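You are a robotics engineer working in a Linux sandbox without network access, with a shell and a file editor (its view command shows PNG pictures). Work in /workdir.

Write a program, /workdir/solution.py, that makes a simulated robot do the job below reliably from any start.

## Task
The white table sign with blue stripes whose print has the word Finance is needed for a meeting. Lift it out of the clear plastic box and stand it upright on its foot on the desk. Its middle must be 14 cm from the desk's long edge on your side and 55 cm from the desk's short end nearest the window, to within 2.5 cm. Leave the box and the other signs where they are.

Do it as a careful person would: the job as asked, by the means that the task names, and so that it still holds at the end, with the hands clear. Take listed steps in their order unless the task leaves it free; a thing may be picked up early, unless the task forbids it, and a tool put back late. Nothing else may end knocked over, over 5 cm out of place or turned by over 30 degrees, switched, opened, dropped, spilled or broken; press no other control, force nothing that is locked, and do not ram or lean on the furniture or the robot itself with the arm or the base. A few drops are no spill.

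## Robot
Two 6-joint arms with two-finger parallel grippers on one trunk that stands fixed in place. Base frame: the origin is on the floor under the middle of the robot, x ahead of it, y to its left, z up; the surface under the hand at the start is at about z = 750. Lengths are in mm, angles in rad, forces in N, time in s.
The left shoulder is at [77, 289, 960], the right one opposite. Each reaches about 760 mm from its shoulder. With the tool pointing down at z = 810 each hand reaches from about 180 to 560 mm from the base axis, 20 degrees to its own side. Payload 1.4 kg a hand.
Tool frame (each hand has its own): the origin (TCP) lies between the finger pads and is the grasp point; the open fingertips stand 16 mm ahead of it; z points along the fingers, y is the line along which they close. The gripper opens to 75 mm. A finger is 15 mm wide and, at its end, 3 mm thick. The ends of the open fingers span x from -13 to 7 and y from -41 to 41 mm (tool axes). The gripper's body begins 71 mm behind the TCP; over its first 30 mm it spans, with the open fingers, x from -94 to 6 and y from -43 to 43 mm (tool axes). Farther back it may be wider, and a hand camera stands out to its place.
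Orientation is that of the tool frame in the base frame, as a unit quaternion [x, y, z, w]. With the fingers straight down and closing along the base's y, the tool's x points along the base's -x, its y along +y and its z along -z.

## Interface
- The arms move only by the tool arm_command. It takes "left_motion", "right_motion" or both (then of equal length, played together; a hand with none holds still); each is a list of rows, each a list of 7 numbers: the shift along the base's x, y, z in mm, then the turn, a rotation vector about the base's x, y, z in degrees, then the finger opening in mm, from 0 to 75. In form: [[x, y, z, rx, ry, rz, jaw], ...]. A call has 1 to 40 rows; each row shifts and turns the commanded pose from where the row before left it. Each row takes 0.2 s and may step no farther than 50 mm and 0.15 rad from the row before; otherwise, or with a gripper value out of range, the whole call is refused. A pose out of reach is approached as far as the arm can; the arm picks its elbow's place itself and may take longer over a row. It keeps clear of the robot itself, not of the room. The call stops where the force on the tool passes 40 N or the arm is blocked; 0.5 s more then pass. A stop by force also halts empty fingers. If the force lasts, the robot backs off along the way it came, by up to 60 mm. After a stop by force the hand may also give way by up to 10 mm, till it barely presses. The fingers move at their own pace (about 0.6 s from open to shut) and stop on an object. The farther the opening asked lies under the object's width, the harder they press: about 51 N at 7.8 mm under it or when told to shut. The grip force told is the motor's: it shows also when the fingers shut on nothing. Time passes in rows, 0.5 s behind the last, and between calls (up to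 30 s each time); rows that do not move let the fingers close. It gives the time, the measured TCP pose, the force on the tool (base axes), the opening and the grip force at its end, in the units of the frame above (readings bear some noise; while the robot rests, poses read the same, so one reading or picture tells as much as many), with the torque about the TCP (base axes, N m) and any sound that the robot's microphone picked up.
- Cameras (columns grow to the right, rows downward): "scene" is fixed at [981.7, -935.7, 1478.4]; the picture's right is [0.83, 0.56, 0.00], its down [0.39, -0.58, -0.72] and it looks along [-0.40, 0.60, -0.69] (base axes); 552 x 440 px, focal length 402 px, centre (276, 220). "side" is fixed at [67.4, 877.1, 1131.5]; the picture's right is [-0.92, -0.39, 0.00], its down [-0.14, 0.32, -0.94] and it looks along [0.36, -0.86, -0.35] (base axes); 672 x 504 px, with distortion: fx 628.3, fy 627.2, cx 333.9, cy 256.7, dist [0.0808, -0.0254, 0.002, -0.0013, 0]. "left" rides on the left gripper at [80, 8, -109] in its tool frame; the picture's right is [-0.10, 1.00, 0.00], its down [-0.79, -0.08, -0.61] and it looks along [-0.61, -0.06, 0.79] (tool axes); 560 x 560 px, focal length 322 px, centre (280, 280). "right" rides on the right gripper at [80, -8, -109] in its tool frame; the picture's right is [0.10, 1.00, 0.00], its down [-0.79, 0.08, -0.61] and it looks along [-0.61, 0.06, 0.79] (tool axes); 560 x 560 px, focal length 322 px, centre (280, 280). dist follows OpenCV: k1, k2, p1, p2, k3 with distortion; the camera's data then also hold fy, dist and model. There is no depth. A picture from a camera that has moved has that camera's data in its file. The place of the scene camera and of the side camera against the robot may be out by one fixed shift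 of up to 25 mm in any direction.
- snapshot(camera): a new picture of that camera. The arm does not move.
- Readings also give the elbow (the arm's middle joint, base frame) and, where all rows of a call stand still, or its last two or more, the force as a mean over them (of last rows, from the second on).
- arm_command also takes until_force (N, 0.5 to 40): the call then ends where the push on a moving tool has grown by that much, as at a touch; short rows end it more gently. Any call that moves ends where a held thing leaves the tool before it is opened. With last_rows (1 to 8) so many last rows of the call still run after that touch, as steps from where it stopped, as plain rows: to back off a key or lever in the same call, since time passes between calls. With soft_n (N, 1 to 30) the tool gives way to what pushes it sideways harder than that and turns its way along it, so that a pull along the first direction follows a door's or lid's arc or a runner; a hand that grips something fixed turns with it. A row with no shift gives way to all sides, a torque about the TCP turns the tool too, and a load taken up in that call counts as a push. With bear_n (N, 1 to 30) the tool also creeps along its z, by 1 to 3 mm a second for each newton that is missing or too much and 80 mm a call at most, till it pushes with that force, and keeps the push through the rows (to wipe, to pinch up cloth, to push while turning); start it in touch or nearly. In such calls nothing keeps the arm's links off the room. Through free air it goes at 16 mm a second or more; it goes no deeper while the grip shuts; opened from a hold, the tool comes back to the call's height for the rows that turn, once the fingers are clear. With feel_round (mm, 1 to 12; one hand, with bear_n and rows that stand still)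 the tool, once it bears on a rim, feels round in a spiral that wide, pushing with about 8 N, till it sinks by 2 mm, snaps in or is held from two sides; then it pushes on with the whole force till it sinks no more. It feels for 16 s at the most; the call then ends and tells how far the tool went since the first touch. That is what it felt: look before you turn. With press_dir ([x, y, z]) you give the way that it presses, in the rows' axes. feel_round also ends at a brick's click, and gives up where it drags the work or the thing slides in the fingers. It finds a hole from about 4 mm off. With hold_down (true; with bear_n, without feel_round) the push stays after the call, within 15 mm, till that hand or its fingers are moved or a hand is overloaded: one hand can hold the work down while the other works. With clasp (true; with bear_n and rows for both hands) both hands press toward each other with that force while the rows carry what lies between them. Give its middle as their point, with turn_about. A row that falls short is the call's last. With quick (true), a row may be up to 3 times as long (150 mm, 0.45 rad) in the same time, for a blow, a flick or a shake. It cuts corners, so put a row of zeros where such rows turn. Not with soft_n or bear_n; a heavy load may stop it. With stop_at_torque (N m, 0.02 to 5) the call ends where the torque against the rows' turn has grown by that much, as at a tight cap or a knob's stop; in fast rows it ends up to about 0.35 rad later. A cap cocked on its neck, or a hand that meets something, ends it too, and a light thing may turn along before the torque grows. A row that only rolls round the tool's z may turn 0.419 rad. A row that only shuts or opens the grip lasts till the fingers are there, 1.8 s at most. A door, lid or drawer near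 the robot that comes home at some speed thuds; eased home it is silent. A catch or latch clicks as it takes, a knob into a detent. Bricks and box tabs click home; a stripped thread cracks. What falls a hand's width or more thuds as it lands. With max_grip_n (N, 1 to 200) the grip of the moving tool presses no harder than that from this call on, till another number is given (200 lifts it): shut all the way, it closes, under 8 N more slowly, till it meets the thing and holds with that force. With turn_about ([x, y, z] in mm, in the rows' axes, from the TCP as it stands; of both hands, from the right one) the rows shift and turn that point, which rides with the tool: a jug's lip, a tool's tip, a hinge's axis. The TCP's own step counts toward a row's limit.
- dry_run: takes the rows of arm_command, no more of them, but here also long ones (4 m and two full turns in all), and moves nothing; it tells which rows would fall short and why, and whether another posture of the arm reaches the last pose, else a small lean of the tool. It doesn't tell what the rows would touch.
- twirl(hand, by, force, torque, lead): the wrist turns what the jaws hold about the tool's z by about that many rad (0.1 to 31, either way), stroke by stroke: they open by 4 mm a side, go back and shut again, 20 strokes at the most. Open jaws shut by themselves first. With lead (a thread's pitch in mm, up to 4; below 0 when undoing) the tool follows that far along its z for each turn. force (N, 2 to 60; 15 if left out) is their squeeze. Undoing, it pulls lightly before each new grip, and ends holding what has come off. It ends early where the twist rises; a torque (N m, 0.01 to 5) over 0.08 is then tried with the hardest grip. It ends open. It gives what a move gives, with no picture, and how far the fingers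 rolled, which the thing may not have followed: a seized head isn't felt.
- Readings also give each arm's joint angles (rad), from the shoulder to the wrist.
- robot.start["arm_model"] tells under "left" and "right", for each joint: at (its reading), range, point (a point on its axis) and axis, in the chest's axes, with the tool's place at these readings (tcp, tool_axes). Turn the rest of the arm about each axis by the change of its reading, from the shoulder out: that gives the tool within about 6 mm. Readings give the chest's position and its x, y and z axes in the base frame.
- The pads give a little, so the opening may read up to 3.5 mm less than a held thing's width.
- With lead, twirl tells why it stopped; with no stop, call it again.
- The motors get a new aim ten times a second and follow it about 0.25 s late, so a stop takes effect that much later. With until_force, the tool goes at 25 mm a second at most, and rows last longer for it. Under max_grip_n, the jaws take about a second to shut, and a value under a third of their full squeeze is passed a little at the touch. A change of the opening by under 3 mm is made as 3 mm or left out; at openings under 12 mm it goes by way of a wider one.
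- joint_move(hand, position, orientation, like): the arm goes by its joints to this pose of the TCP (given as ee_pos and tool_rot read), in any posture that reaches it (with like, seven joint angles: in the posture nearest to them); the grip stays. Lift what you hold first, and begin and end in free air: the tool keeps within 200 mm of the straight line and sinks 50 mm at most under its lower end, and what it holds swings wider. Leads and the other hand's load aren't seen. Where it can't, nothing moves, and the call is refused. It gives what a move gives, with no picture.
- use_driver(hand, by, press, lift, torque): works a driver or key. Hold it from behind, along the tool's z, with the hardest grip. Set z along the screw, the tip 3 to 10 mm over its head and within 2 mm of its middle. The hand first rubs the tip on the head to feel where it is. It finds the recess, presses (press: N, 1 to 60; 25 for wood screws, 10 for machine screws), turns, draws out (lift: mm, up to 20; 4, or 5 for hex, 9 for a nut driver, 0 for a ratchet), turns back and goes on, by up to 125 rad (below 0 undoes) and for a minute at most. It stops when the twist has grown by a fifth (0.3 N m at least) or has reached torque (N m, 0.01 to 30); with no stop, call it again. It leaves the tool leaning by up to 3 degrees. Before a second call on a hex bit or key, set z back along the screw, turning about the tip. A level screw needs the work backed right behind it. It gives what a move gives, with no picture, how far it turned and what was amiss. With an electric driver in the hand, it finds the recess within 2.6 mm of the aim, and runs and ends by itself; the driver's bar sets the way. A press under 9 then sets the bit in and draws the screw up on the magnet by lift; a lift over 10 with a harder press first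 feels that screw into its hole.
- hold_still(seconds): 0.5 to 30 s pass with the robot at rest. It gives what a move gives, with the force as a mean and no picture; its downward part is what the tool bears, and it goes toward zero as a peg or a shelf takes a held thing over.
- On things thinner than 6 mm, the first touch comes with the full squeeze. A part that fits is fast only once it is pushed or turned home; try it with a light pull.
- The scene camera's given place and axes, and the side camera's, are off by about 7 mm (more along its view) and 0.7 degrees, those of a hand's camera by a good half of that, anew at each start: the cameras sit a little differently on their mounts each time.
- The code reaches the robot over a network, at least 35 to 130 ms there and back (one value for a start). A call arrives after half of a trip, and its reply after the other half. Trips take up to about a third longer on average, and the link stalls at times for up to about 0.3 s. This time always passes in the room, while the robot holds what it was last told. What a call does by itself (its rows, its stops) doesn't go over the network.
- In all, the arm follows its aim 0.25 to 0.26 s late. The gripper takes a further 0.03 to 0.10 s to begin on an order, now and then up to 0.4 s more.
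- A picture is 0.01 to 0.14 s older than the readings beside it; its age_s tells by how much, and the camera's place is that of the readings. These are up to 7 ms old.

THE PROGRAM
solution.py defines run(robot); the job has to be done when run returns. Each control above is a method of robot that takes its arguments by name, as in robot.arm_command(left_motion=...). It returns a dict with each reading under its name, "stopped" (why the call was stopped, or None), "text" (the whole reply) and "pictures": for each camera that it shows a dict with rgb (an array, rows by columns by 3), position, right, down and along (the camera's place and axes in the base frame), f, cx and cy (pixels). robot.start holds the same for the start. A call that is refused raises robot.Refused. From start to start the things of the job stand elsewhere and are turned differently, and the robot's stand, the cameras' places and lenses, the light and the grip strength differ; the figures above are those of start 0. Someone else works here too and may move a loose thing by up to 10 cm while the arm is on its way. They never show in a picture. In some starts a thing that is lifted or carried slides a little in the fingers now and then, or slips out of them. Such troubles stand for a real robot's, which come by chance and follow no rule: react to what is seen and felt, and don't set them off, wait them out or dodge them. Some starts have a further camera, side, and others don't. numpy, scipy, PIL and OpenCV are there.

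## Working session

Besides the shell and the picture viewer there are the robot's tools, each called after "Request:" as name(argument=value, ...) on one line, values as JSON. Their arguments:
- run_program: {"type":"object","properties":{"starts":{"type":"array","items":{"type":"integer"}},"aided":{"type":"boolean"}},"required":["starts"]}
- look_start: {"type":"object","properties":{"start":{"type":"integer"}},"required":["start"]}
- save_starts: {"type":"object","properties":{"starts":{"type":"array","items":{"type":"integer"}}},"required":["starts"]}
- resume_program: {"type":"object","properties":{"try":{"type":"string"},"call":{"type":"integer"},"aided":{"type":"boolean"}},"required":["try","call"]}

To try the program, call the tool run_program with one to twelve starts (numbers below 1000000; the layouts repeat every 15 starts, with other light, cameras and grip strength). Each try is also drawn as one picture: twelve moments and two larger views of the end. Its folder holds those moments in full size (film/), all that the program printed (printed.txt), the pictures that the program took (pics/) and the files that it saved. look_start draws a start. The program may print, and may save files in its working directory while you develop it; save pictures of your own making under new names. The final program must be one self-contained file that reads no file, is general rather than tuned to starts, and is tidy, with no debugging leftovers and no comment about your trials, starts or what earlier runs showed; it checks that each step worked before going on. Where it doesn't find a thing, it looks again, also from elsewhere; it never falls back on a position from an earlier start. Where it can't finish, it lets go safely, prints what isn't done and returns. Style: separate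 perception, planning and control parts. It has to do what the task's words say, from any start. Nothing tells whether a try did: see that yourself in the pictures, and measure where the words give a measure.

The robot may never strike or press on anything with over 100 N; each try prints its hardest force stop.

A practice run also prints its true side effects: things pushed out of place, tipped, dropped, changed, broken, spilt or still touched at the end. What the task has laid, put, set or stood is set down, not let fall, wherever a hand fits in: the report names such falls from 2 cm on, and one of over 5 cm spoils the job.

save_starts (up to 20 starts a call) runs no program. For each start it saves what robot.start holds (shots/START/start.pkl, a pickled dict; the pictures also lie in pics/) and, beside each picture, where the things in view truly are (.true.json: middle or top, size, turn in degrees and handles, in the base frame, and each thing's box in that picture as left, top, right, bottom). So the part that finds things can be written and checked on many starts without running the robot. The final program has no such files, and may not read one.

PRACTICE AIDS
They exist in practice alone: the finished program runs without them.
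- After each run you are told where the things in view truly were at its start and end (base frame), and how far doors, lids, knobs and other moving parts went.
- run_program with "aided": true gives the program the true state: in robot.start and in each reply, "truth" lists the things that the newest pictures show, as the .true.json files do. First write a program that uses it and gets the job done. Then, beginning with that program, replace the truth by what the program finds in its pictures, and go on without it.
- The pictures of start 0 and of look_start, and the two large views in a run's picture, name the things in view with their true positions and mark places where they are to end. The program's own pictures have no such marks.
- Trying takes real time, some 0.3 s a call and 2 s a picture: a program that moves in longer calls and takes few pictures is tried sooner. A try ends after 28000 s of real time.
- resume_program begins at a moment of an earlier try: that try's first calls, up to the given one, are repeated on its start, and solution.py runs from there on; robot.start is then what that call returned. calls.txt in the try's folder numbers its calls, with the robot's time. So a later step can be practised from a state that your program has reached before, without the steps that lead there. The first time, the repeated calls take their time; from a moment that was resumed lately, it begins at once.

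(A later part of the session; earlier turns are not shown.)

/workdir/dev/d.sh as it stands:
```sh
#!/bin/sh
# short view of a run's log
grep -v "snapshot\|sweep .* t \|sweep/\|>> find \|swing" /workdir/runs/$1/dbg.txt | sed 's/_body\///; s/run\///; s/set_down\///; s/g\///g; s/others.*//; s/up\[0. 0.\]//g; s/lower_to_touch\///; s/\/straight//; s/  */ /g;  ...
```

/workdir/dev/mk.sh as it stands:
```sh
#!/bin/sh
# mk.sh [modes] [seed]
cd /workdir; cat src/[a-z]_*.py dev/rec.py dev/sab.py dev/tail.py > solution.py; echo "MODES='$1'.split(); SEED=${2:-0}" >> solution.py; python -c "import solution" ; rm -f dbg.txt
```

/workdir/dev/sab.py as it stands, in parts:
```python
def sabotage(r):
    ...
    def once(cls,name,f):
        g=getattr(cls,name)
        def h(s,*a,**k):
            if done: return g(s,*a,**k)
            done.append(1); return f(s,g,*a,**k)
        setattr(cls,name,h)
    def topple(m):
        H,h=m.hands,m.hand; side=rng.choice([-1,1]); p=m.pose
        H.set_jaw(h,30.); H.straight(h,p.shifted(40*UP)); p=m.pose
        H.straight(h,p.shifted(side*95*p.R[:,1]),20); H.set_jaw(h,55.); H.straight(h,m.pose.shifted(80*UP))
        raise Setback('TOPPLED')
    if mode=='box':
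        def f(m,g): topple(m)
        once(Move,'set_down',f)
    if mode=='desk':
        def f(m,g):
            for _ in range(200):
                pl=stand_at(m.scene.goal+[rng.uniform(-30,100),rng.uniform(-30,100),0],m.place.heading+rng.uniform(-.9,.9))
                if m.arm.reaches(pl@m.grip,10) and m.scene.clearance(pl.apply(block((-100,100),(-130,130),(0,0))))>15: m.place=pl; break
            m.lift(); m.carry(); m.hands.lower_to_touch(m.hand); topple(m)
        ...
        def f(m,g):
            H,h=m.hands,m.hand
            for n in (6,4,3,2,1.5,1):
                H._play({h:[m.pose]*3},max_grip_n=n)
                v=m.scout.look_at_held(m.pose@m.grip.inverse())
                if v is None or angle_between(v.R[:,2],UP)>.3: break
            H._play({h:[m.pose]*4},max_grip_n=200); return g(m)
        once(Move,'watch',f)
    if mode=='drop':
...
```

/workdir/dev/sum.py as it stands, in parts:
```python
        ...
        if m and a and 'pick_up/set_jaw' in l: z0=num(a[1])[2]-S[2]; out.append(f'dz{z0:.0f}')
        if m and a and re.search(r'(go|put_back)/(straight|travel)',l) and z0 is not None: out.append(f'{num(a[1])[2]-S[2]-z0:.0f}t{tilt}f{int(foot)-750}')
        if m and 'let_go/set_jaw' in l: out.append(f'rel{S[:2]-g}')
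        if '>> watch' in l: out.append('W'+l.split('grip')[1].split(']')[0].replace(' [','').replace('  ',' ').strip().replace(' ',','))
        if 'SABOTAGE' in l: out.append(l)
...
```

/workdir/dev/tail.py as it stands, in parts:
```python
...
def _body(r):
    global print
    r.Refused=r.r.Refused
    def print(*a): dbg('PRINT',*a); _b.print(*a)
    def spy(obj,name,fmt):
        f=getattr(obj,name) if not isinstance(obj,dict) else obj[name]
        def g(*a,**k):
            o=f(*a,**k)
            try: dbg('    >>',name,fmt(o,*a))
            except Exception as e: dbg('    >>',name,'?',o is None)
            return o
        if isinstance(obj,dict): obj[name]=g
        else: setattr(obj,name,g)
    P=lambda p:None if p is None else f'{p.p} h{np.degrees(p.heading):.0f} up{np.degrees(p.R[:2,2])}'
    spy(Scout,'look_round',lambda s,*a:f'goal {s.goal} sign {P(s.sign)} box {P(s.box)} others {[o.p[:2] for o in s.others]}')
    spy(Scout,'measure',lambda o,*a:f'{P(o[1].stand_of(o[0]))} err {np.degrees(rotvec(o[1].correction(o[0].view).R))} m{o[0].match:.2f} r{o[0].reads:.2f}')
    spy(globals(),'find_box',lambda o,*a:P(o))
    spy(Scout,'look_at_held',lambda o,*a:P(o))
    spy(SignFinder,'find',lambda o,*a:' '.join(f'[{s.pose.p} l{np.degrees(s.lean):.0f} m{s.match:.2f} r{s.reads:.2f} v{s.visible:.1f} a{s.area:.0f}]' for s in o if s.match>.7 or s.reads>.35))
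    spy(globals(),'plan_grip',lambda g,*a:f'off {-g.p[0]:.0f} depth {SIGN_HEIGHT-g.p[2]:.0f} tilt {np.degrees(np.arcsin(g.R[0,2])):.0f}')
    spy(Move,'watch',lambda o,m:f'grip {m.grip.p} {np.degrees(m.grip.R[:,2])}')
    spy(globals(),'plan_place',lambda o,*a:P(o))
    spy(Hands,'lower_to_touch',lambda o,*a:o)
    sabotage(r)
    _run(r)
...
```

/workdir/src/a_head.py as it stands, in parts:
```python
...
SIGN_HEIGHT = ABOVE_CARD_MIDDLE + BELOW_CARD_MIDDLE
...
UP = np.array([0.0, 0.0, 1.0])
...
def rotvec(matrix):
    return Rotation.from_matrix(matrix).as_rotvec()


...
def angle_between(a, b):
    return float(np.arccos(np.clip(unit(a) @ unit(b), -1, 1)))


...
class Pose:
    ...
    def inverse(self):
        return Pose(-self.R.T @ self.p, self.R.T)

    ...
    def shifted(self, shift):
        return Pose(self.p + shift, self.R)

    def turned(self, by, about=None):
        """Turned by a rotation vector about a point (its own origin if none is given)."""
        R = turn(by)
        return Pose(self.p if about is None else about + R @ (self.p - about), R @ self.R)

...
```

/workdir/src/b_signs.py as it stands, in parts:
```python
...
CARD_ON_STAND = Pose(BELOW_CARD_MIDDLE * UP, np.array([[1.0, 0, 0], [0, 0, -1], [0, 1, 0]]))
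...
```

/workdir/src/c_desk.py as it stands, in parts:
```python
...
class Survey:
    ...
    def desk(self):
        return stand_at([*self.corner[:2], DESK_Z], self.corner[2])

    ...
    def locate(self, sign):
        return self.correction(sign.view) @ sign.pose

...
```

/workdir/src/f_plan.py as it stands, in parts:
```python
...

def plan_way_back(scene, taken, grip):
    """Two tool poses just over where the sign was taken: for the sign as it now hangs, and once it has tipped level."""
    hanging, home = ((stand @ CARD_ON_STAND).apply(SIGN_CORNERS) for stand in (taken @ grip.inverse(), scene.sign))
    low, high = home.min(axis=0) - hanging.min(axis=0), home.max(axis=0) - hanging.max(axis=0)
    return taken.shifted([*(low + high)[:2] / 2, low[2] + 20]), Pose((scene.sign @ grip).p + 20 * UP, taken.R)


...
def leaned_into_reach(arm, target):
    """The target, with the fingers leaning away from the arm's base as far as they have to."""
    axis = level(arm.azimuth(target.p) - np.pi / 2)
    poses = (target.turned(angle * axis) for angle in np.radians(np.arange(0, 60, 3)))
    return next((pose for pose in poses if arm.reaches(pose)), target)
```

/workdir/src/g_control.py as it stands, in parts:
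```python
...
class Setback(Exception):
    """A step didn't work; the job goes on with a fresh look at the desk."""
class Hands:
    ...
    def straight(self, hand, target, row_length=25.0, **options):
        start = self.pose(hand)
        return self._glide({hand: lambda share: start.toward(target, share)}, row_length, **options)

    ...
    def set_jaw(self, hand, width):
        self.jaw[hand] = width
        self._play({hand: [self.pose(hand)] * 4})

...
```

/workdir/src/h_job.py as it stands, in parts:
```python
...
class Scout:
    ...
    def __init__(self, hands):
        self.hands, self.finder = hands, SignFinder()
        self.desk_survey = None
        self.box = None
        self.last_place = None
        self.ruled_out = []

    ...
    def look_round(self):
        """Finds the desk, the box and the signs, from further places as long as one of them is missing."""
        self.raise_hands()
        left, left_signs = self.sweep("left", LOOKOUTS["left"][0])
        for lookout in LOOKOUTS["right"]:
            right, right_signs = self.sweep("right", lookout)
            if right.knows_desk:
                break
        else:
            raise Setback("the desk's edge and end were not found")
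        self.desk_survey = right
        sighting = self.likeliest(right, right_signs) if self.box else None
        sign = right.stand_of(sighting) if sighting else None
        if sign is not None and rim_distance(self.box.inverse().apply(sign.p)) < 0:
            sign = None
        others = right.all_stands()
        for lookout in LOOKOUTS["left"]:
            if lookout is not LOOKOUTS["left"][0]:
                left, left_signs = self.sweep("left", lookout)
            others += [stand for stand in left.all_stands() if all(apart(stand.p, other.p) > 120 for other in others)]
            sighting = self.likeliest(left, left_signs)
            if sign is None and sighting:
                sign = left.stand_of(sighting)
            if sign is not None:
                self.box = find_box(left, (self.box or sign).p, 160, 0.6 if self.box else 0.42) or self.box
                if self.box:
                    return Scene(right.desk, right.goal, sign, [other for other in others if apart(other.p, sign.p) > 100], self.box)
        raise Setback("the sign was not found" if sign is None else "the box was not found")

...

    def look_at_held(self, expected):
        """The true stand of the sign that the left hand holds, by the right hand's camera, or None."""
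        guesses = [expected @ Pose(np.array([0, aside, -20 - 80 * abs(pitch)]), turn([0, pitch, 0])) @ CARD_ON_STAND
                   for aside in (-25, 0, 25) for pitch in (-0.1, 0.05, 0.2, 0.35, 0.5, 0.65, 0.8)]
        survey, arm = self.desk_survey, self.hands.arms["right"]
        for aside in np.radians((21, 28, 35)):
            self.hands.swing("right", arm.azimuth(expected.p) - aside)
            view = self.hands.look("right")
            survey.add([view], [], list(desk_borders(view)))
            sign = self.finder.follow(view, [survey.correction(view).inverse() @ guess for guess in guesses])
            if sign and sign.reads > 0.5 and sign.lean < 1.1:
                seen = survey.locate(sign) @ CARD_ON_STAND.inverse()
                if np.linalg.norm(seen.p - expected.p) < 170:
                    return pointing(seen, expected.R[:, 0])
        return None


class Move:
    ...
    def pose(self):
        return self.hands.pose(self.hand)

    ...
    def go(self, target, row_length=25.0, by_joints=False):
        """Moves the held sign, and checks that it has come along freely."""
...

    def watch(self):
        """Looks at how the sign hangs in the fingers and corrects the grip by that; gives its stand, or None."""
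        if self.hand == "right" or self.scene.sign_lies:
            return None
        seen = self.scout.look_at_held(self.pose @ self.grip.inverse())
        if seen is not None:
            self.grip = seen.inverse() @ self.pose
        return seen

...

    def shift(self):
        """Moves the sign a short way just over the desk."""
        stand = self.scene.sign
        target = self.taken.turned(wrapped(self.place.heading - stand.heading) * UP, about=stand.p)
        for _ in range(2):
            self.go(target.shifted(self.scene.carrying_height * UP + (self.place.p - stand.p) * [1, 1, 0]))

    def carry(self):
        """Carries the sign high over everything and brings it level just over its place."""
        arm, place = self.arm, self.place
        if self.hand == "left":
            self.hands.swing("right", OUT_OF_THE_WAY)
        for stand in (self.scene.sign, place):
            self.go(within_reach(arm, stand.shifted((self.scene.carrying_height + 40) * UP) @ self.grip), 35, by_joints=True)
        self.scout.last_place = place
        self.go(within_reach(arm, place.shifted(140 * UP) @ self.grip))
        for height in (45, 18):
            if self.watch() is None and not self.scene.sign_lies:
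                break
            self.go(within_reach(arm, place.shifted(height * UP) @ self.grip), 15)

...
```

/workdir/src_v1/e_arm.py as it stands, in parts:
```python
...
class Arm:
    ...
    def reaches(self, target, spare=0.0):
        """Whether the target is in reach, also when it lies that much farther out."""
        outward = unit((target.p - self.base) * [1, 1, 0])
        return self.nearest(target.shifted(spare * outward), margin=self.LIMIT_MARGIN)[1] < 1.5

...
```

View /workdir/dev/v.png

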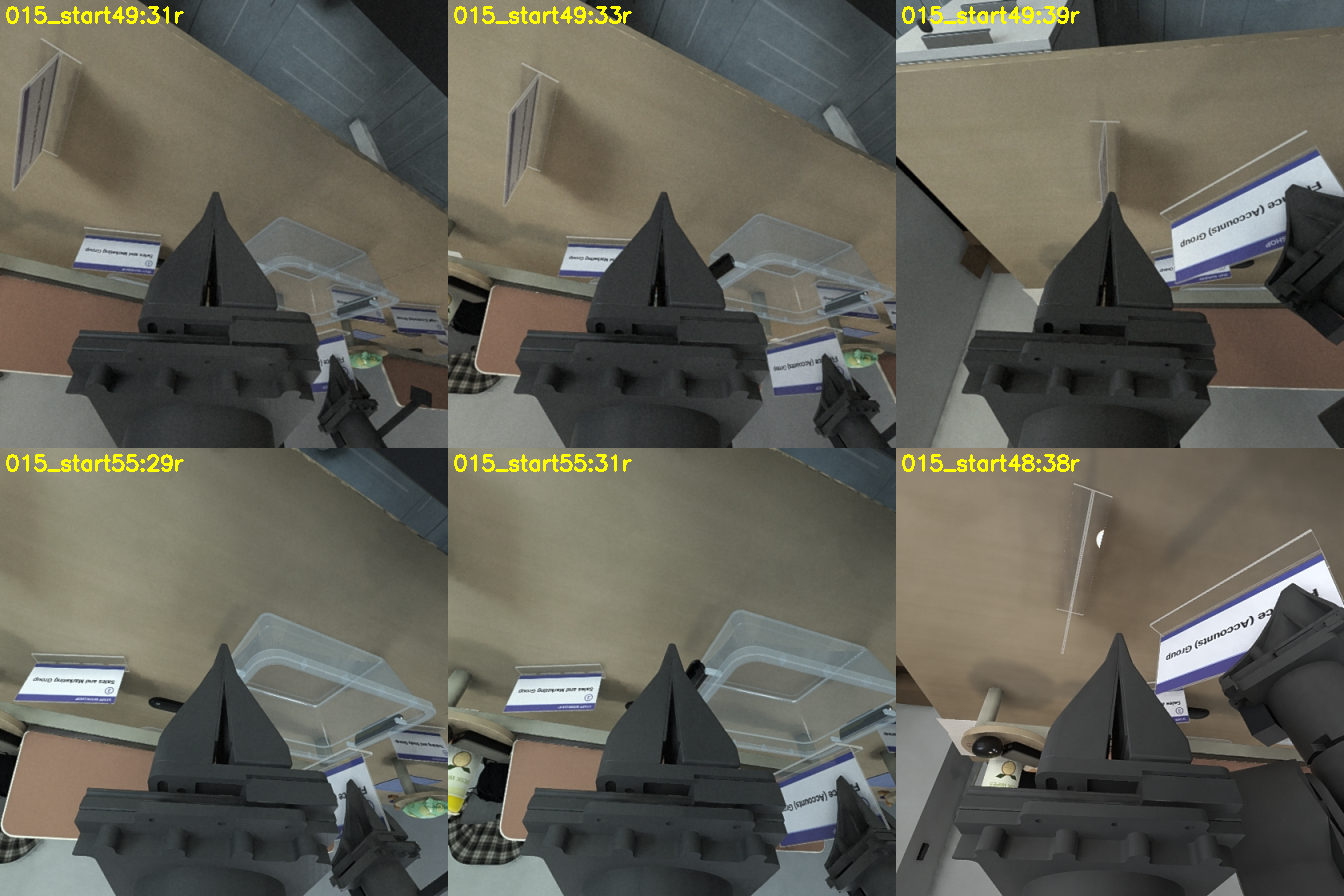

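```bash
cd /workdir; python - <<'E'
p='src/f_plan.py'; s=open(p).read()
s=s.replace('''def plan_way_back(''','''def grip_after_slide(hand, grip, seen):
    """The grip once the sign has turned in the fingers and sunk as seen; from afar, only these two are measured well."""
    stand = hand @ grip.inverse()
    stand = stand.turned(rotvec(stand.R.T @ seen.R)[1] * stand.R[:, 1], about=hand.p)
    return stand.shifted(((seen @ CARD_ON_STAND).p - (stand @ CARD_ON_STAND).p) * UP).inverse() @ hand


def plan_way_back(''')
open(p,'w').write(s)
p='src/h_job.py'; s=open(p).read()
s=s.replace("self.desk_survey = None\n","self.desk_survey = self.desk = None\n")
s=s.replace("self.desk_survey = right\n","self.desk_survey, self.desk = right, right.desk\n")
s=s.replace('''    def look_at_held(self, expected):
        """The true stand of the sign that the left hand holds, by the right hand's camera, or None."""''','''    def look_at_held(self, expected, asides):
        """The true stand of the sign that the left hand holds, or None; the right hand looks past it by these angles."""''')
s=s.replace("for aside in np.radians((21, 28, 35)):","for aside in np.radians(asides):")
s=s.replace("seen = survey.locate(sign) @ CARD_ON_STAND.inverse()","seen = self.desk @ survey.desk.inverse() @ survey.locate(sign) @ CARD_ON_STAND.inverse()")
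a=s.index("    def watch(self):"); b=s.index("    def shift(self):")
s=s[:a]+'''    def watch(self, asides):
        """The stand of the held sign as the other hand sees it, or None."""
        if self.hand == "right" or self.scene.sign_lies:
            return None
        return self.scout.look_at_held(self.pose @ self.grip.inverse(), asides)

    def lift(self):
        """Lifts the sign straight up; one that has slid to the fingertips is not carried any farther."""
        hands, height, width = self.hands, self.scene.carrying_height, self.hands.width(self.hand)
        for share in (0.3, 1) if self.scene.far_to_go else (1,):
            self.go(leaned_into_reach(self.arm, self.taken.shifted(share * height * UP)))
        seen = self.watch((29, 34, 24))
        if seen is not None:
            self.grip = grip_after_slide(self.pose, self.grip, seen)
        elif hands.width(self.hand) < width - 0.45 and not self.scene.sign_lies:
            self.grip = self.grip.shifted((SIGN_HEIGHT + 10 - self.grip.p[2]) * UP)
        if self.grip.p[2] > SIGN_HEIGHT - 3 or seen is not None and angle_between(seen.R[:, 2], UP) > 0.3:
            raise Setback("the sign has slid to the fingertips")

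'''+s[b:]
s=s.replace('''            if self.watch() is None and not self.scene.sign_lies:
                break
''','''            seen = self.watch((21, 28, 35))
            if seen is not None:
                self.grip = seen.inverse() @ self.pose
            elif not self.scene.sign_lies:
                break
''')
open(p,'w').write(s)
p='dev/tail.py'; s=open(p).read()
s=s.replace("\n    spy(Move,'watch',lambda o,m:f'grip {m.grip.p} {np.degrees(m.grip.R[:,2])}')","\n    spy(globals(),'grip_after_slide',lambda g,*a:f'grip {g.p} {np.degrees(g.R[:,2])}')")
open(p,'w').write(s)
p='dev/sum.py'; s=open(p).read()
s=s.replace("'>> watch'","'>> grip_after'").replace("l.split('grip')[1]","l.split('grip ')[1]").replace("r'(go|put_back)/(straight|travel)'","r'(go|put_back)/(straight|travel)' if 'let_go' not in l else 'xxx'").replace(".replace(' [','')",".replace('[','')")
open(p,'w').write(s)
p='dev/sab.py'; s=open(p).read()
s=s.replace("def f(m,g):\n            H,h=m.hands,m.hand\n","def f(m,g,a):\n            H,h=m.hands,m.hand\n").replace("m.pose@m.grip.inverse())","m.pose@m.grip.inverse(),a)").replace("return g(m)\n        once(Move,'watch'","return g(m,a)\n        once(Move,'watch'")
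open(p,'w').write(s)
E
dev/mk.sh "box"
```

```text
(no output)
```

Request:
run_program(starts=[61,62], aided=true)

```text
start 61: the program ran to its end; ended at 150 s after 99 calls; force stops 0; side effects: none; picture: runs/016_start61/film.png
truly, at the start (base frame, mm): table sign middle [520.0, 238.0, 808.0], turned 0.0 degrees; right desk top [490.0, -130.0, 750.0], turned -90.0 degrees; left latch of the clear box middle [517.0, 448.0, 860.0], turned to 158.0 degrees (shut 0.0, open 158.0); right latch of the clear box middle [521.0, 32.0, 860.0], turned to 158.0 degrees (shut 0.0, open 158.0); table sign middle [600.0, 650.0, 804.0], turned -76.0 degrees; clear storage box middle [519.0, 240.0, 822.0], turned -89.0 degrees; table sign middle [396.0, -403.0, 804.0], turned 174.0 degrees
truly, at the end (base frame, mm): table sign middle [341.0, -207.0, 804.0], turned -92.0 degrees; right desk top [490.0, -130.0, 750.0], turned -90.0 degrees; clear storage box middle [519.0, 240.0, 822.0], turned -89.0 degrees; left latch of the clear box middle [517.0, 448.0, 860.0], turned to 158.0 degrees (shut 0.0, open 158.0); right latch of the clear box middle [521.0, 32.0, 860.0], turned to 158.0 degrees (shut 0.0, open 158.0); table sign middle [396.0, -403.0, 804.0], turned 174.0 degrees
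truly, parts that move: left latch of the clear box turns from 0 (shut) to 158 (open) degrees: 158 at the start, 158 to 158 on the way, 158 at the end; right latch of the clear box turns from 0 (shut) to 158 (open) degrees: 158 at the start, 158 to 158 on the way, 158 at the end; right cable flap turns from 0 (shut) to 100 (open) degrees: -0 at the start, -0 to -0 on the way, -0 at the end
Setback: TOPPLED.
Done: the sign stands 3 mm from its place.

start 62: the program ran to its end; ended at 150 s after 100 calls; force stops 0; side effects: none; picture: runs/016_start62/film.png
truly, at the start (base frame, mm): table sign middle [473.0, 219.0, 808.0], turned 0.0 degrees; right desk top [540.0, -80.0, 750.0], turned -90.0 degrees; clear storage box middle [472.0, 221.0, 822.0], turned -89.0 degrees; right latch of the clear box middle [474.0, 13.0, 860.0], turned to 158.0 degrees (shut 0.0, open 158.0); left latch of the clear box middle [470.0, 429.0, 860.0], turned to 158.0 degrees (shut 0.0, open 158.0); table sign middle [349.0, -421.0, 804.0], turned 174.0 degrees; table sign middle [664.0, -230.0, 804.0], turned -67.0 degrees
truly, at the end (base frame, mm): table sign middle [390.0, -150.0, 804.0], turned -42.0 degrees; right desk top [540.0, -80.0, 750.0], turned -90.0 degrees; clear storage box middle [472.0, 221.0, 822.0], turned -89.0 degrees; table sign middle [349.0, -421.0, 804.0], turned 174.0 degrees; left latch of the clear box middle [470.0, 429.0, 860.0], turned to 158.0 degrees (shut 0.0, open 158.0); right latch of the clear box middle [474.0, 13.0, 860.0], turned to 158.0 degrees (shut 0.0, open 158.0)
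truly, parts that move: right latch of the clear box turns from 0 (shut) to 158 (open) degrees: 158 at the start, 158 to 158 on the way, 158 at the end; left latch of the clear box turns from 0 (shut) to 158 (open) degrees: 158 at the start, 158 to 158 on the way, 158 at the end
Setback: TOPPLED.
Done: the sign stands 1 mm from its place.
```

```bash
cd /workdir; dev/d.sh 016_start61 190 | sed -n '20,70p'; python dev/sum.py 016
```

```text
 28 h/f/topple l t 40.2 n 9 d [-5.6 94.8 1.6] at [465.1 331.7 835.8] F [2.6, -0.1, 0.2] w 29.9 | S [518. 304. 808.] y-31 t0 foot754
 29 h/f/topple/set_jaw l t 41.5 n 3 d [0. 0. 0.] at [464.9 332.2 835.6] F [4.1, -0.2, -1.7] w 54.7 | S [518. 304. 808.] y-31 t0 foot754
 30 h/f/topple l t 43.3 n 6 d [0. 0. 80.] at [463.3 332.9 913.5] F [0.0, -0.3, -2.4] w 54.7 | S [518. 304. 808.] y-31 t0 foot754
PRINT Setback: TOPPLED.
 31 look_round/raise_hands l t 44.9 n 5 d [0. 0. 106.5] at [462.5 333.2 1029.3] F [-5.0, -0.8, -2.6] w 54.7 | S [518. 304. 808.] y-31 t0 foot754
 >> find_box [524.2 249.7 750. ] h2 
 >> look_round goal [327.8 -205.3 750. ] sign [518.8 314.9 751.4] h-29 box [524.2 249.7 750. ] h2 
 52 pick_up/measure/measure/travel l t 75.0 n 9 d [66.1 -25.9 -84.1] at [426.2 305.2 992. ] F [-1.0, -0.2, 0.9] w 0.0 | S [518. 304. 808.] y-31 t0 foot754
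 >> measure [517.3 311. 750.3] h-27 err [-0.1 3.1 0. ] m0.85 r0.74
 >> find_box [525.8 248.8 750. ] h4 
 >> plan_grip off 65 depth 43 tilt 15
 >> plan_place [327.8 -205.3 750. ] h-91 
 54 pick_up/measure/measure/travel l t 78.9 n 9 d [60.6 88.8 -57.2] at [487.2 387.7 932.7] F [-6.1, -1.2, -1.2] w 0.0 | S [518. 304. 808.] y-31 t0 foot754
 >> measure [521.6 310.3 750.6] h153 err [-1.8 1.2 0. ] m0.93 r0.71
 56 pick_up l t 80.8 n 5 d [-23.7 -48.3 -7.6] at [464.4 343.3 918.3] F [5.1, 0.9, -0.3] w 62.1 | S [518. 304. 808.] y-31 t0 foot754
 57 pick_up/<genexpr>/lower_through_free_air l t 82.9 n 5 d [-0.9 -3.9 -33.2] at [464. 338.3 892.7] F [1.9, 0.3, 0.6] w 62.1 | S [518. 304. 808.] y-31 t0 foot754
 58 pick_up/<genexpr>/lower_through_free_air l t 85.3 n 5 d [-0.5 1.1 -39.6] at [463.5 340.6 855.6] F [-1.9, 0.0, 0.9] w 62.1 | S [518. 304. 808.] y-31 t0 foot754
 59 pick_up/<genexpr>/lower_through_free_air l t 87.2 n 3 d [-0. -1.2 -28.5] at [463.4 340.1 827.2] F [-0.7, -0.3, 1.8] w 62.1 | S [518. 304. 808.] y-31 t0 foot754
 60 pick_up/<genexpr>/lower_through_free_air l t 88.5 n 3 d [0.1 -0.7 -12.1] at [461.5 339.2 812.9] F [-1.4, -0.3, 2.3] w 62.1 | S [518. 304. 808.] y-31 t0 foot754
 61 pick_up/set_jaw l t 90.0 n 3 d [0. 0. 0.] at [461.7 339.3 812.9] F [-3.4, 0.3, 0.8] w 3.8 | S [520. 306. 808.] y-30 t0 foot754
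 62 h/lift/go l t 91.6 n 5 d [0. 0. 64.8] at [454. 338.7 863.5] F [0.0, 0.2, -5.0] w 3.8 | S [511. 306. 855.] y-30 t2 foot798
 63 h/lift/go l t 94.4 n 11 d [7.7 0.6 165.4] at [464.6 339.1 1036.6] F [-1.7, -0.2, -3.1] w 3.8 | S [522. 306. 1031.] y-30 t1 foot976
 >> look_at_held [494.8 314.5 987.2] h-28 up[-0.4 -0.3]
 >> grip_after_slide grip [-65.1 -0.6 49.7] [14.9 -0. -55.3]
 67 h/carry/go/travel l t 104.3 n 3 d [-35.9 -4. 19.6] at [433.6 334.9 1051.6] F [9.5, -0.1, 5.1] w 3.8 | S [491. 300. 1046.] y-30 t2 foot991
 68 h/carry/go/travel l t 109.8 n 24 d [-104.7 -477.1 -13.6] at [326.7 -135.8 1042.8] F [-1.0, 3.2, -3.0] w 3.8 | S [329. -192. 1044.] y-95 t15 foot966
 69 h/carry/go l t 111.8 n 7 d [-6.6 8.4 -103.1] at [322.1 -129.9 940.8] F [0.2, -0.3, 0.0] w 3.8 | S [325. -185. 924.] y-94 t4 foot864
 >> look_at_held [310.6 -179.3 878.1] h-92 up[1. -4.1]
 72 h/carry/go l t 118.4 n 10 d [14.5 -21.4 -86.6] at [333.7 -149.5 849.2] F [0.6, -0.7, -1.2] w 3.8 | S [337. -205. 835.] y-93 t1 foot779
 >> look_at_held [325.6 -204.1 789.6] h-92 up[-0.6 -0.8]
 75 h/carry/go l t 121.5 n 3 d [1.5 -0.1 -22.5] at [337. -153.3 834.7] F [-3.1, 3.9, 0.1] w 3.8 | S [342. -209. 823.] y-92 t0 foot769
 76 h/nudge l t 122.5 n 2 d [0. 0. -5.] at [337.1 -153. 830.9] F [-1.1, 1.5, 0.3] w 3.8 | S [342. -209. 819.] y-92 t0 foot765
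 77 h/nudge l t 123.5 n 2 d [0. 0. -5.] at [336.1 -151.8 824. ] F [-0.4, -0.3, 0.9] w 3.8 | S [341. -207. 812.] y-92 t0 foot758
 78 h/nudge l t 124.5 n 2 d [0. 0. -5.] at [336. -151.9 819.1] F [-0.5, -0.6, 0.6] w 3.8 | S [341. -207. 807.] y-92 t0 foot753
 79 h/nudge l t 125.4 n 2 d [0. 0. -5.] at [335.8 -151.7 815.5] F [-0.5, -0.2, 2.1] w 3.8 | S [341. -207. 804.] y-92 t0 foot750
 80 h/nudge l t 126.4 n 2 d [0. 0. -5.] at [335.8 -151.8 815.2] F [1.8, -4.4, 3.8] w 3.8 | S [341. -207. 804.] y-92 t0 foot750
 81 h/nudge l t 127.4 n 2 d [0. 0. -5.] at [335.9 -151.9 815. ] F [3.7, -6.4, 6.6] w 3.8 | S [341. -207. 804.] y-92 t0 foot750
 82 h/nudge l t 128.3 n 2 d [0. 0. 10.] at [336. -151.7 815.5] F [0.5, 0.2, 1.4] w 3.8 | S [341. -207. 804.] y-92 t0 foot750
 >> lower_to_touch True
 83 h/let_go/set_jaw l t 129.9 n 3 d [0. 0. 0.] at [337.7 -155.9 816.6] F [-1.4, 1.9, 0.4] w 55.3 | S [341. -207. 804.] y-92 t0 foot750
 84 h/let_go l t 131.9 n 7 d [-3.5 36.1 93.2] at [332.4 -120.9 898. ] F [3.2, -6.1, 0.6] w 55.3 | S [341. -207. 804.] y-92 t0 foot750
 85 look_round/raise_hands l t 133.7 n 6 d [-16.3 25.2 122. ] at [317.7 -90.9 1034.5] F [-4.0, 5.7, -3.0] w 55.3 | S [341. -207. 804.] y-92 t0 foot750
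 >> find_box [509.2 240.7 750. ] h2 
 >> look_round goal [328.3 -201.7 750. ] sign [329.7 -204.8 753. ] h-90 box [509.2 240.7 750. ] h2 
PRINT Done: the sign stands 3 mm from its place.
016_start61 SABOTAGE box | seen[191. 450.] g55/55/15 dz-4 SETBACK: TOPPLED. | seen[191. 520.] g65/43/15 dz5 4t2f48 1t1f226 W-65.1,-0.6,49.7 1t2f241 -6t15f216 12t4f114 9t1f29 7t0f19 rel[ 1. -7.] | seen[ 1. -3.]
016_start62 SABOTAGE box | seen[ 82. 361.] g65/58/10 dz-6 SETBACK: TOPPLED. | seen[ 76. 426.] g65/49/10 dz-1 4t3f49 -0t1f224 W-65.1,-0.5,47.8 2t3f241 -12t17f225 5t0f133 6t0f43 5t0f18 rel[0. 0.] | seen[-1.  1.]
```

```bash
cd /workdir; python - <<'E'
p='dev/sab.py'; s=open(p).read()
a=s.index("        H.set_jaw(h,30.)"); b=s.index("        raise Setback('TOPPLED')")
s=s[:a]+'''        st=p@m.grip.inverse(); H.straight(h,p.shifted(45*UP)); 
        t=p.turned(side*.85*st.R[:,0],about=p.p).shifted(20*UP)
        if not m.arm.reaches(t): t=p.turned(-side*.85*st.R[:,0],about=p.p).shifted(20*UP)
        H.straight(h,t.shifted(25*UP)); H.straight(h,t); H.set_jaw(h,75.); q=m.pose; H.straight(h,q.shifted(-55*q.R[:,2]+30*UP),15)
        H.straight(h,Pose(m.pose.p+60*UP,p.R)); m.scout.last_place=st
'''+s[b:]
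open(p,'w').write(s)
E
dev/mk.sh "box"
```

```text
(no output)
```

Request:
run_program(starts=[61,62], aided=true)

```text
start 61: the program ran to its end; ended at 161 s after 101 calls; force stops 0; side effects: sign tipped; picture: runs/017_start61/film.png
truly, at the start (base frame, mm): table sign middle [520.0, 238.0, 808.0], turned 0.0 degrees; right desk top [490.0, -130.0, 750.0], turned -90.0 degrees; left latch of the clear box middle [517.0, 448.0, 860.0], turned to 158.0 degrees (shut 0.0, open 158.0); right latch of the clear box middle [521.0, 32.0, 860.0], turned to 158.0 degrees (shut 0.0, open 158.0); table sign middle [600.0, 650.0, 804.0], turned -76.0 degrees; clear storage box middle [519.0, 240.0, 822.0], turned -89.0 degrees; table sign middle [396.0, -403.0, 804.0], turned 174.0 degrees
truly, at the end (base frame, mm): table sign middle [520.0, 196.0, 768.0], turned 6.0 degrees; right desk top [490.0, -130.0, 750.0], turned -90.0 degrees; clear storage box middle [519.0, 240.0, 822.0], turned -89.0 degrees; left latch of the clear box middle [517.0, 448.0, 860.0], turned to 158.0 degrees (shut 0.0, open 158.0); right latch of the clear box middle [521.0, 32.0, 860.0], turned to 158.0 degrees (shut 0.0, open 158.0); table sign middle [396.0, -403.0, 804.0], turned 174.0 degrees
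truly, parts that move: left latch of the clear box turns from 0 (shut) to 158 (open) degrees: 158 at the start, 158 to 158 on the way, 158 at the end; right latch of the clear box turns from 0 (shut) to 158 (open) degrees: 158 at the start, 158 to 158 on the way, 158 at the end; right cable flap turns from 0 (shut) to 100 (open) degrees: -0 at the start, -0 to -0 on the way, -0 at the end
Setback: TOPPLED.
Setback: the hand met something on its way down.
Setback: the hand met something on its way down.
Setback: the hand met something on its way down.
Not done: the sign lies 490 mm from its place.

start 62: the program ran to its end; ended at 188 s after 126 calls; force stops 0; side effects: storage box was pushed out of place; storage box was to be left alone; picture: runs/017_start62/film.png
truly, at the start (base frame, mm): table sign middle [473.0, 219.0, 808.0], turned 0.0 degrees; right desk top [540.0, -80.0, 750.0], turned -90.0 degrees; clear storage box middle [472.0, 221.0, 822.0], turned -89.0 degrees; right latch of the clear box middle [474.0, 13.0, 860.0], turned to 158.0 degrees (shut 0.0, open 158.0); left latch of the clear box middle [470.0, 429.0, 860.0], turned to 158.0 degrees (shut 0.0, open 158.0); table sign middle [349.0, -421.0, 804.0], turned 174.0 degrees; table sign middle [664.0, -230.0, 804.0], turned -67.0 degrees
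truly, at the end (base frame, mm): table sign middle [392.0, -155.0, 804.0], turned 54.0 degrees; right desk top [540.0, -80.0, 750.0], turned -90.0 degrees; right latch of the clear box middle [513.0, 192.0, 860.0], turned to 157.0 degrees (shut 0.0, open 158.0); table sign middle [349.0, -421.0, 804.0], turned 174.0 degrees; clear storage box middle [499.0, 400.0, 822.0], turned -86.0 degrees; left latch of the clear box middle [485.0, 608.0, 860.0], turned to 158.0 degrees (shut 0.0, open 158.0)
truly, parts that move: right latch of the clear box turns from 0 (shut) to 158 (open) degrees: 158 at the start, 157 to 158 on the way, 157 at the end; left latch of the clear box turns from 0 (shut) to 158 (open) degrees: 158 at the start, 158 to 158 on the way, 158 at the end; right pedestal top drawer slides from 0 (shut) to 360 (open) mm: 0 at the start, 0 to 0 on the way, 0 at the end; earbud case lid turns from 0 (shut) to 100 (open) degrees: -0 at the start, -0 to -0 on the way, -0 at the end
Setback: TOPPLED.
Done: the sign stands 5 mm from its place.
```

```bash
cd /workdir; dev/d.sh 017_start61 190 | sed -n '19,44p'; echo; dev/d.sh 017_start62 190 | sed -n '18,75p'
```

```text
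 27 h/f/topple l t 39.1 n 11 d [11.8 -1.8 19.8] at [477.9 236.1 858. ] F [0.1, 1.6, -1.1] w 3.8 | S [530. 239. 858.] y0 t48 foot800
 28 h/f/topple l t 40.3 n 3 d [-6.9 1.7 -34.1] at [468.8 239.4 831.1] F [-7.6, 5.9, 1.6] w 3.8 | S [521. 243. 829.] y1 t51 foot767
 29 h/f/topple/set_jaw l t 41.9 n 3 d [0. 0. 0.] at [469.3 240.1 832.1] F [-3.4, 2.8, 0.1] w 75.1 | S [518. 236. 803.] y3 t58 foot754
 30 h/f/topple l t 44.2 n 9 d [-12.8 -41.9 63.2] at [461.9 200.4 895.2] F [-3.8, 4.1, -0.3] w 75.1 | S [516. 239. 812.] y8 t38 foot754
 31 h/f/topple l t 47.0 n 11 d [0. 0. 60.] at [459.3 195.4 948. ] F [2.2, -1.0, 0.1] w 75.1 | S [520. 196. 768.] y6 t103 foot732
PRINT Setback: TOPPLED.
 32 look_round/raise_hands l t 48.2 n 3 d [0. 0. 72.] at [454.3 197.6 1027.6] F [-6.6, 1.8, -3.6] w 75.1 | S [520. 196. 768.] y6 t103 foot732
 >> find_box [514.1 249.5 750. ] h2 
 >> look_round goal [328.3 -206.2 750. ] sign [508.3 258.2 775.3] h-171 up[8.4 -55.2] box [514.1 249.5 750. ] h2 
 >> plan_grip off -0 depth 106 tilt 0
 >> plan_place [331.9 -198.4 764. ] h58 up[27.3 -16.8]
 47 pick_up/travel l t 73.5 n 17 d [185.7 0.2 -72. ] at [578.9 241. 982.7] F [7.0, -0.7, 0.8] w 0.0 | S [520. 196. 768.] y6 t103 foot732
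 48 pick_up l t 74.8 n 8 d [-69.6 10.6 -77.4] at [582.5 240.2 968.9] F [-5.9, 1.1, -3.5] w 62.5 REACH | S [520. 196. 768.] y6 t103 foot732
 49 pick_up/<genexpr>/lower_through_free_air l t 80.5 n 14 d [-73.2 11.4 -103.6] at [495.5 253. 863.2] F [0.7, 0.2, 0.1] w 62.5 REACH | S [520. 196. 768.] y6 t103 foot732
 50 pick_up/<genexpr>/lower_through_free_air l t 81.6 n 5 d [13.8 -1.4 -29.9] at [496.4 253.1 859.1] F [0.7, -0.2, -0.5] w 62.5 stopped in row 2 (left hand): the force on the tool changed by
PRINT Setback: the hand met something on its way down.
 51 look_round/raise_hands l t 82.8 n 7 d [0. 0. 160.9] at [509.6 250.8 875.3] F [3.6, 0.0, -1.5] w 62.5 REACH | S [520. 196. 768.] y6 t103 foot732
 >> find_box [514.1 243.5 750. ] h2 
 >> look_round goal [328.5 -201.7 750. ] sign [510.7 253.5 776.1] h-172 up[7.3 -55.3] box [514.1 243.5 750. ] h2 
 >> plan_grip off -0 depth 106 tilt 0
 >> plan_place [332.1 -193.9 764. ] h59 up[27.4 -16.7]
 66 pick_up/travel l t 107.0 n 17 d [201.9 -10.5 -82.9] at [572.9 234.3 1020.3] F [-4.8, 1.3, -3.0] w 0.0 REACH | S [520. 196. 768.] y6 t103 foot732
 67 pick_up l t 108.4 n 9 d [-61.3 12.6 -114.2] at [564.1 235.9 983.8] F [-9.7, 3.1, -4.7] w 61.9 REACH | S [520. 196. 768.] y6 t103 foot732
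 68 pick_up/<genexpr>/lower_through_free_air l t 111.6 n 14 d [-52.5 11. -117.7] at [534.5 242.7 928.9] F [-2.6, 0.6, -1.1] w 61.9 stopped in row 7 (left hand): the force on the tool changed
PRINT Setback: the hand met something on its way down.
 69 look_round/raise_hands l t 113.5 n 6 d [-84.4 10.2 91.1] at [450.1 256.1 1013.1] F [0.4, 0.3, -0.8] w 61.9 | S [520. 196. 768.] y6 t103 foot732

 26 pick_up/set_jaw l t 36.8 n 3 d [0. 0. 0.] at [404.1 220.1 801.4] F [-0.9, -0.3, 3.3] w 3.6 | S [473. 222. 808.] y0 t0 foot754
 27 h/f/topple l t 37.9 n 3 d [0. 0. 45.] at [393.5 222.4 831.1] F [0.3, 0.8, -3.3] w 3.6 | S [462. 225. 834.] y0 t3 foot775
 28 h/f/topple l t 40.7 n 11 d [10.6 -2.3 15.3] at [408.5 217.3 852.4] F [-3.3, 4.1, -1.2] w 3.6 | S [480. 215. 859.] y-2 t47 foot796
 29 h/f/topple l t 41.8 n 3 d [-4.4 2.8 -31. ] at [406.5 215.4 830.6] F [-0.1, 0.8, -1.0] w 3.6 stopped in row 3 (left hand): the arm was blocked; the commanded pose is now the measured one 
 30 h/f/topple/set_jaw l t 43.4 n 3 d [0. 0. 0.] at [406.9 216.1 830.8] F [1.0, -0.4, -0.4] w 74.8 | S [476. 202. 805.] y-2 t56 foot754
 31 h/f/topple l t 45.7 n 9 d [-14.8 -39.4 65.4] at [392.7 180.8 892. ] F [-0.6, 0.8, -1.9] w 74.8 | S [475. 207. 812.] y1 t38 foot754
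 32 h/f/topple l t 48.5 n 11 d [0. 0. 60.] at [392.1 175.6 953.8] F [3.2, -1.3, -1.4] w 74.8 | S [475. 158. 768.] y1 t103 foot732
PRINT Setback: TOPPLED.
 33 look_round/raise_hands l t 49.6 n 3 d [0. 0. 66.2] at [391.6 176.7 1026.5] F [-4.1, 1.5, -2.1] w 74.8 | S [475. 158. 768.] y1 t103 foot732
 >> find_box [478.7 212.2 750. ] h-2 
 >> look_round goal [395.8 -149.8 750. ] sign [482.8 205.6 776.5] h178 up[-1.6 -55.8] box [478.7 212.2 750. ] h-2 
 >> plan_grip off 65 depth 106 tilt 10
 >> plan_place [399.3 -152.3 764. ] h55 up[26.2 -18.5]
 48 pick_up/travel l t 73.4 n 15 d [24.9 -40.6 -68.8] at [414.4 201. 1000.3] F [-4.8, 3.0, -2.4] w 0.0 | S [475. 158. 768.] y1 t103 foot732
 49 pick_up l t 75.3 n 7 d [3.3 -0.2 -93.8] at [419.8 198.9 909.5] F [0.0, 0.7, 0.8] w 62.0 | S [475. 158. 768.] y1 t103 foot732
 50 pick_up/<genexpr>/lower_through_free_air l t 77.8 n 5 d [-2.1 1.9 -43. ] at [418.2 199.9 866.7] F [0.0, 0.1, 2.1] w 62.0 | S [475. 158. 768.] y1 t103 foot732
 51 pick_up/<genexpr>/lower_through_free_air l t 79.8 n 5 d [-0.5 0.9 -32.2] at [418.6 199.7 834.7] F [-0.5, -0.6, 1.2] w 62.0 | S [475. 158. 768.] y1 t103 foot732
 52 pick_up/<genexpr>/lower_through_free_air l t 81.6 n 3 d [-0.9 1.1 -26.2] at [417.6 200.7 808.4] F [-0.5, -0.5, 1.4] w 62.0 | S [475. 158. 768.] y1 t103 foot732
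 53 pick_up/<genexpr>/lower_through_free_air l t 82.9 n 3 d [0.1 0.1 -11.9] at [418. 200.3 798.7] F [-1.0, -1.3, 2.8] w 62.0 | S [475. 158. 768.] y1 t103 foot732
 54 pick_up/set_jaw l t 84.6 n 3 d [0. 0. 0.] at [416.7 202.3 798.9] F [-0.7, 0.3, 3.8] w 4.0 | S [476. 161. 768.] y2 t103 foot732
 55 h/lift/go l t 86.2 n 5 d [0. 0. 64.8] at [409.1 205.1 846.5] F [-0.7, -0.2, -3.6] w 4.0 | S [468. 164. 812.] y3 t104 foot772
 56 h/lift/go l t 88.9 n 11 d [7.6 -2.8 168.4] at [420.1 202.1 1022.8] F [-6.7, 2.6, -4.5] w 4.0 | S [480. 161. 992.] y3 t103 foot954
 58 h/carry/go/travel l t 91.2 n 3 d [49.1 -20.4 37.9] at [468.6 182.5 1060.3] F [-0.4, 0.6, -1.5] w 4.0 | S [532. 141. 1043.] y3 t97 foot991
 59 h/carry/go/travel l t 95.8 n 20 d [-120.1 -378.4 -26.9] at [349.4 -196. 1013.9] F [1.3, -2.9, -1.3] w 4.0 | S [428. -165. 1031.] y58 t39 foot972
 60 h/carry/go l t 97.8 n 7 d [-0.9 0.1 -96.5] at [348.1 -194.3 933. ] F [0.9, -2.9, 1.3] w 4.0 | S [426. -160. 950.] y59 t35 foot888
 61 h/carry/go l t 100.9 n 13 d [0.4 -1.6 -110.6] at [347.7 -195.9 823.6] F [0.5, 1.2, 0.6] w 4.0 | S [426. -161. 841.] y59 t36 foot780
 62 h/carry/go l t 102.3 n 3 d [0.8 -0. -28.2] at [346.9 -193. 792.4] F [-2.0, 4.6, 2.7] w 4.0 | S [425. -159. 810.] y58 t36 foot750
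 63 h/nudge l t 103.2 n 2 d [0. 0. -5.] at [348. -193.9 791. ] F [-1.3, 5.0, 2.3] w 4.0 | S [426. -160. 810.] y58 t36 foot750
 64 h/nudge l t 104.2 n 2 d [0. 0. -5.] at [350.2 -195.7 790.2] F [-2.9, 3.2, 2.4] w 4.0 | S [428. -161. 810.] y59 t35 foot750
 65 h/nudge l t 105.1 n 2 d [0. 0. -5.] at [352.2 -196.8 789.1] F [-1.7, 3.4, 2.5] w 4.0 | S [429. -162. 809.] y59 t34 foot750
 66 h/nudge l t 106.1 n 2 d [0. 0. -5.] at [354.2 -197.8 787.8] F [-2.8, 4.6, 3.5] w 4.0 | S [431. -163. 809.] y59 t33 foot750
 67 h/nudge l t 107.0 n 2 d [0. 0. 10.] at [354.3 -197.9 788.3] F [0.3, -1.7, -1.6] w 4.0 | S [431. -163. 809.] y59 t33 foot750
 >> lower_to_touch True
 68 h/tip_upright/set_jaw l t 108.4 n 3 d [0. 0. 0.] at [352.7 -198.8 787.2] F [0.9, -1.7, -2.8] w 13.2 | S [425. -159. 809.] y59 t26 foot750
 69 h/tip_upright l t 110.3 n 9 d [-55.3 23.4 10. ] at [317.7 -184.6 779. ] F [2.6, -3.9, -3.3] w 12.8 REACH | S [397. -143. 804.] y57 t0 foot750
 70 h/let_go/set_jaw l t 111.7 n 3 d [0. 0. 0.] at [323.3 -189.3 795.2] F [-0.7, 0.8, 1.1] w 54.4 | S [398. -144. 804.] y57 t0 foot750
 71 h/let_go l t 112.4 n 7 d [-80.5 33.7 48.9] at [323.3 -189.3 795.3] F [1.3, 0.8, 0.7] w 54.4 REACH | S [398. -144. 804.] y57 t0 foot750
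 72 look_round/raise_hands l t 113.2 n 10 d [0. 0. 224.7] at [323. -189.1 795.6] F [1.6, -2.4, -0.9] w 54.4 REACH | S [398. -144. 804.] y57 t0 foot750
 >> find_box None
 >> look_round goal [397.3 -150.4 750. ] sign [416.7 -138.1 749.3] h-124 box [478.7 212.2 750. ] h-2 
 87 pick_up/measure/measure/travel r t 141.4 n 17 d [141.8 314.5 -55.5] at [327.5 -168.4 986.4] F [1.6, -0.1, 2.5] w 0.0 | S [407. -141. 804.] y55 t0 foot750
 >> measure [409. -130.4 750.9] h-123 err [-1.9 6.1 -0. ] m0.94 r0.76
 >> plan_grip off -0 depth 58 tilt 0
 >> plan_place [389.5 -142.8 750. ] h57 
 89 pick_up/measure/measure/travel r t 145.0 n 10 d [131.8 5.3 -66. ] at [458.1 -160.5 922.9] F [-4.1, -0.8, 0.0] w 0.0 | S [407. -141. 804.] y55 t0 foot750
 >> measure [413.1 -134. 750.3] h57 err [-1.9 5.3 -0. ] m0.84 r0.82
 91 pick_up r t 147.1 n 5 d [-45. 26.5 -13.1] at [413.1 -137.6 902.6] F [1.4, 0.7, -0.8] w 62.0 | S [407. -141. 804.] y55 t0 foot750
 92 pick_up/<genexpr>/lower_through_free_air r t 149.2 n 5 d [0. 3.6 -32.8] at [415.1 -133.1 875.2] F [2.6, 0.0, 1.1] w 62.0 | S [407. -141. 804.] y55 t0 foot750
 93 pick_up/<genexpr>/lower_through_free_air r t 151.5 n 5 d [-2. -0.9 -37.4] at [413.8 -133. 842.2] F [-1.1, -0.5, 2.2] w 62.0 | S [407. -141. 804.] y55 t0 foot750
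 94 pick_up/<genexpr>/lower_through_free_air r t 153.4 n 4 d [-0.7 -1. -30.4] at [412.9 -133.7 810.3] F [1.4, 0.1, 2.1] w 62.0 | S [407. -141. 804.] y55 t0 foot750
 95 pick_up/<genexpr>/lower_through_free_air r t 154.6 n 3 d [0.2 -0.3 -10.5] at [411.2 -134.5 798.9] F [-1.5, -0.8, 1.2] w 62.0 | S [407. -141. 804.] y55 t0 foot750
 96 pick_up/set_jaw r t 156.2 n 3 d [0. 0. 0.] at [412. -134. 798.7] F [-0.1, 0.4, 2.1] w 3.6 | S [414. -147. 804.] y55 t0 foot750
 97 h/lift/go r t 157.3 n 3 d [0. 0. 30.] at [406.3 -137.1 813.8] F [0.4, -0.3, -4.8] w 3.6 | S [409. -149. 817.] y55 t2 foot761
 98 h/shift/go r t 158.4 n 3 d [-17.9 -5.7 14.9] at [392.5 -142. 832.9] F [4.7, 1.4, -2.1] w 3.6 | S [394. -156. 837.] y54 t0 foot783
 99 h/shift/go r t 159.6 n 3 d [-4.1 -0.8 -4.2] at [387.9 -142.4 829.7] F [4.2, 2.4, -2.3] w 3.6 | S [390. -156. 833.] y54 t0 foot779
100 h/nudge r t 160.6 n 2 d [0. 0. -5.] at [388. -142.2 827.5] F [3.4, 1.0, -2.3] w 3.6 | S [390. -156. 831.] y54 t0 foot777
101 h/nudge r t 161.5 n 2 d [0. 0. -5.] at [389.5 -141.3 825.1] F [1.8, 0.5, -0.6] w 3.6 | S [392. -155. 829.] y54 t1 foot774
102 h/nudge r t 162.4 n 2 d [0. 0. -5.] at [389.4 -141.6 822. ] F [1.0, 0.3, 0.3] w 3.6 | S [391. -155. 826.] y54 t1 foot770
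```

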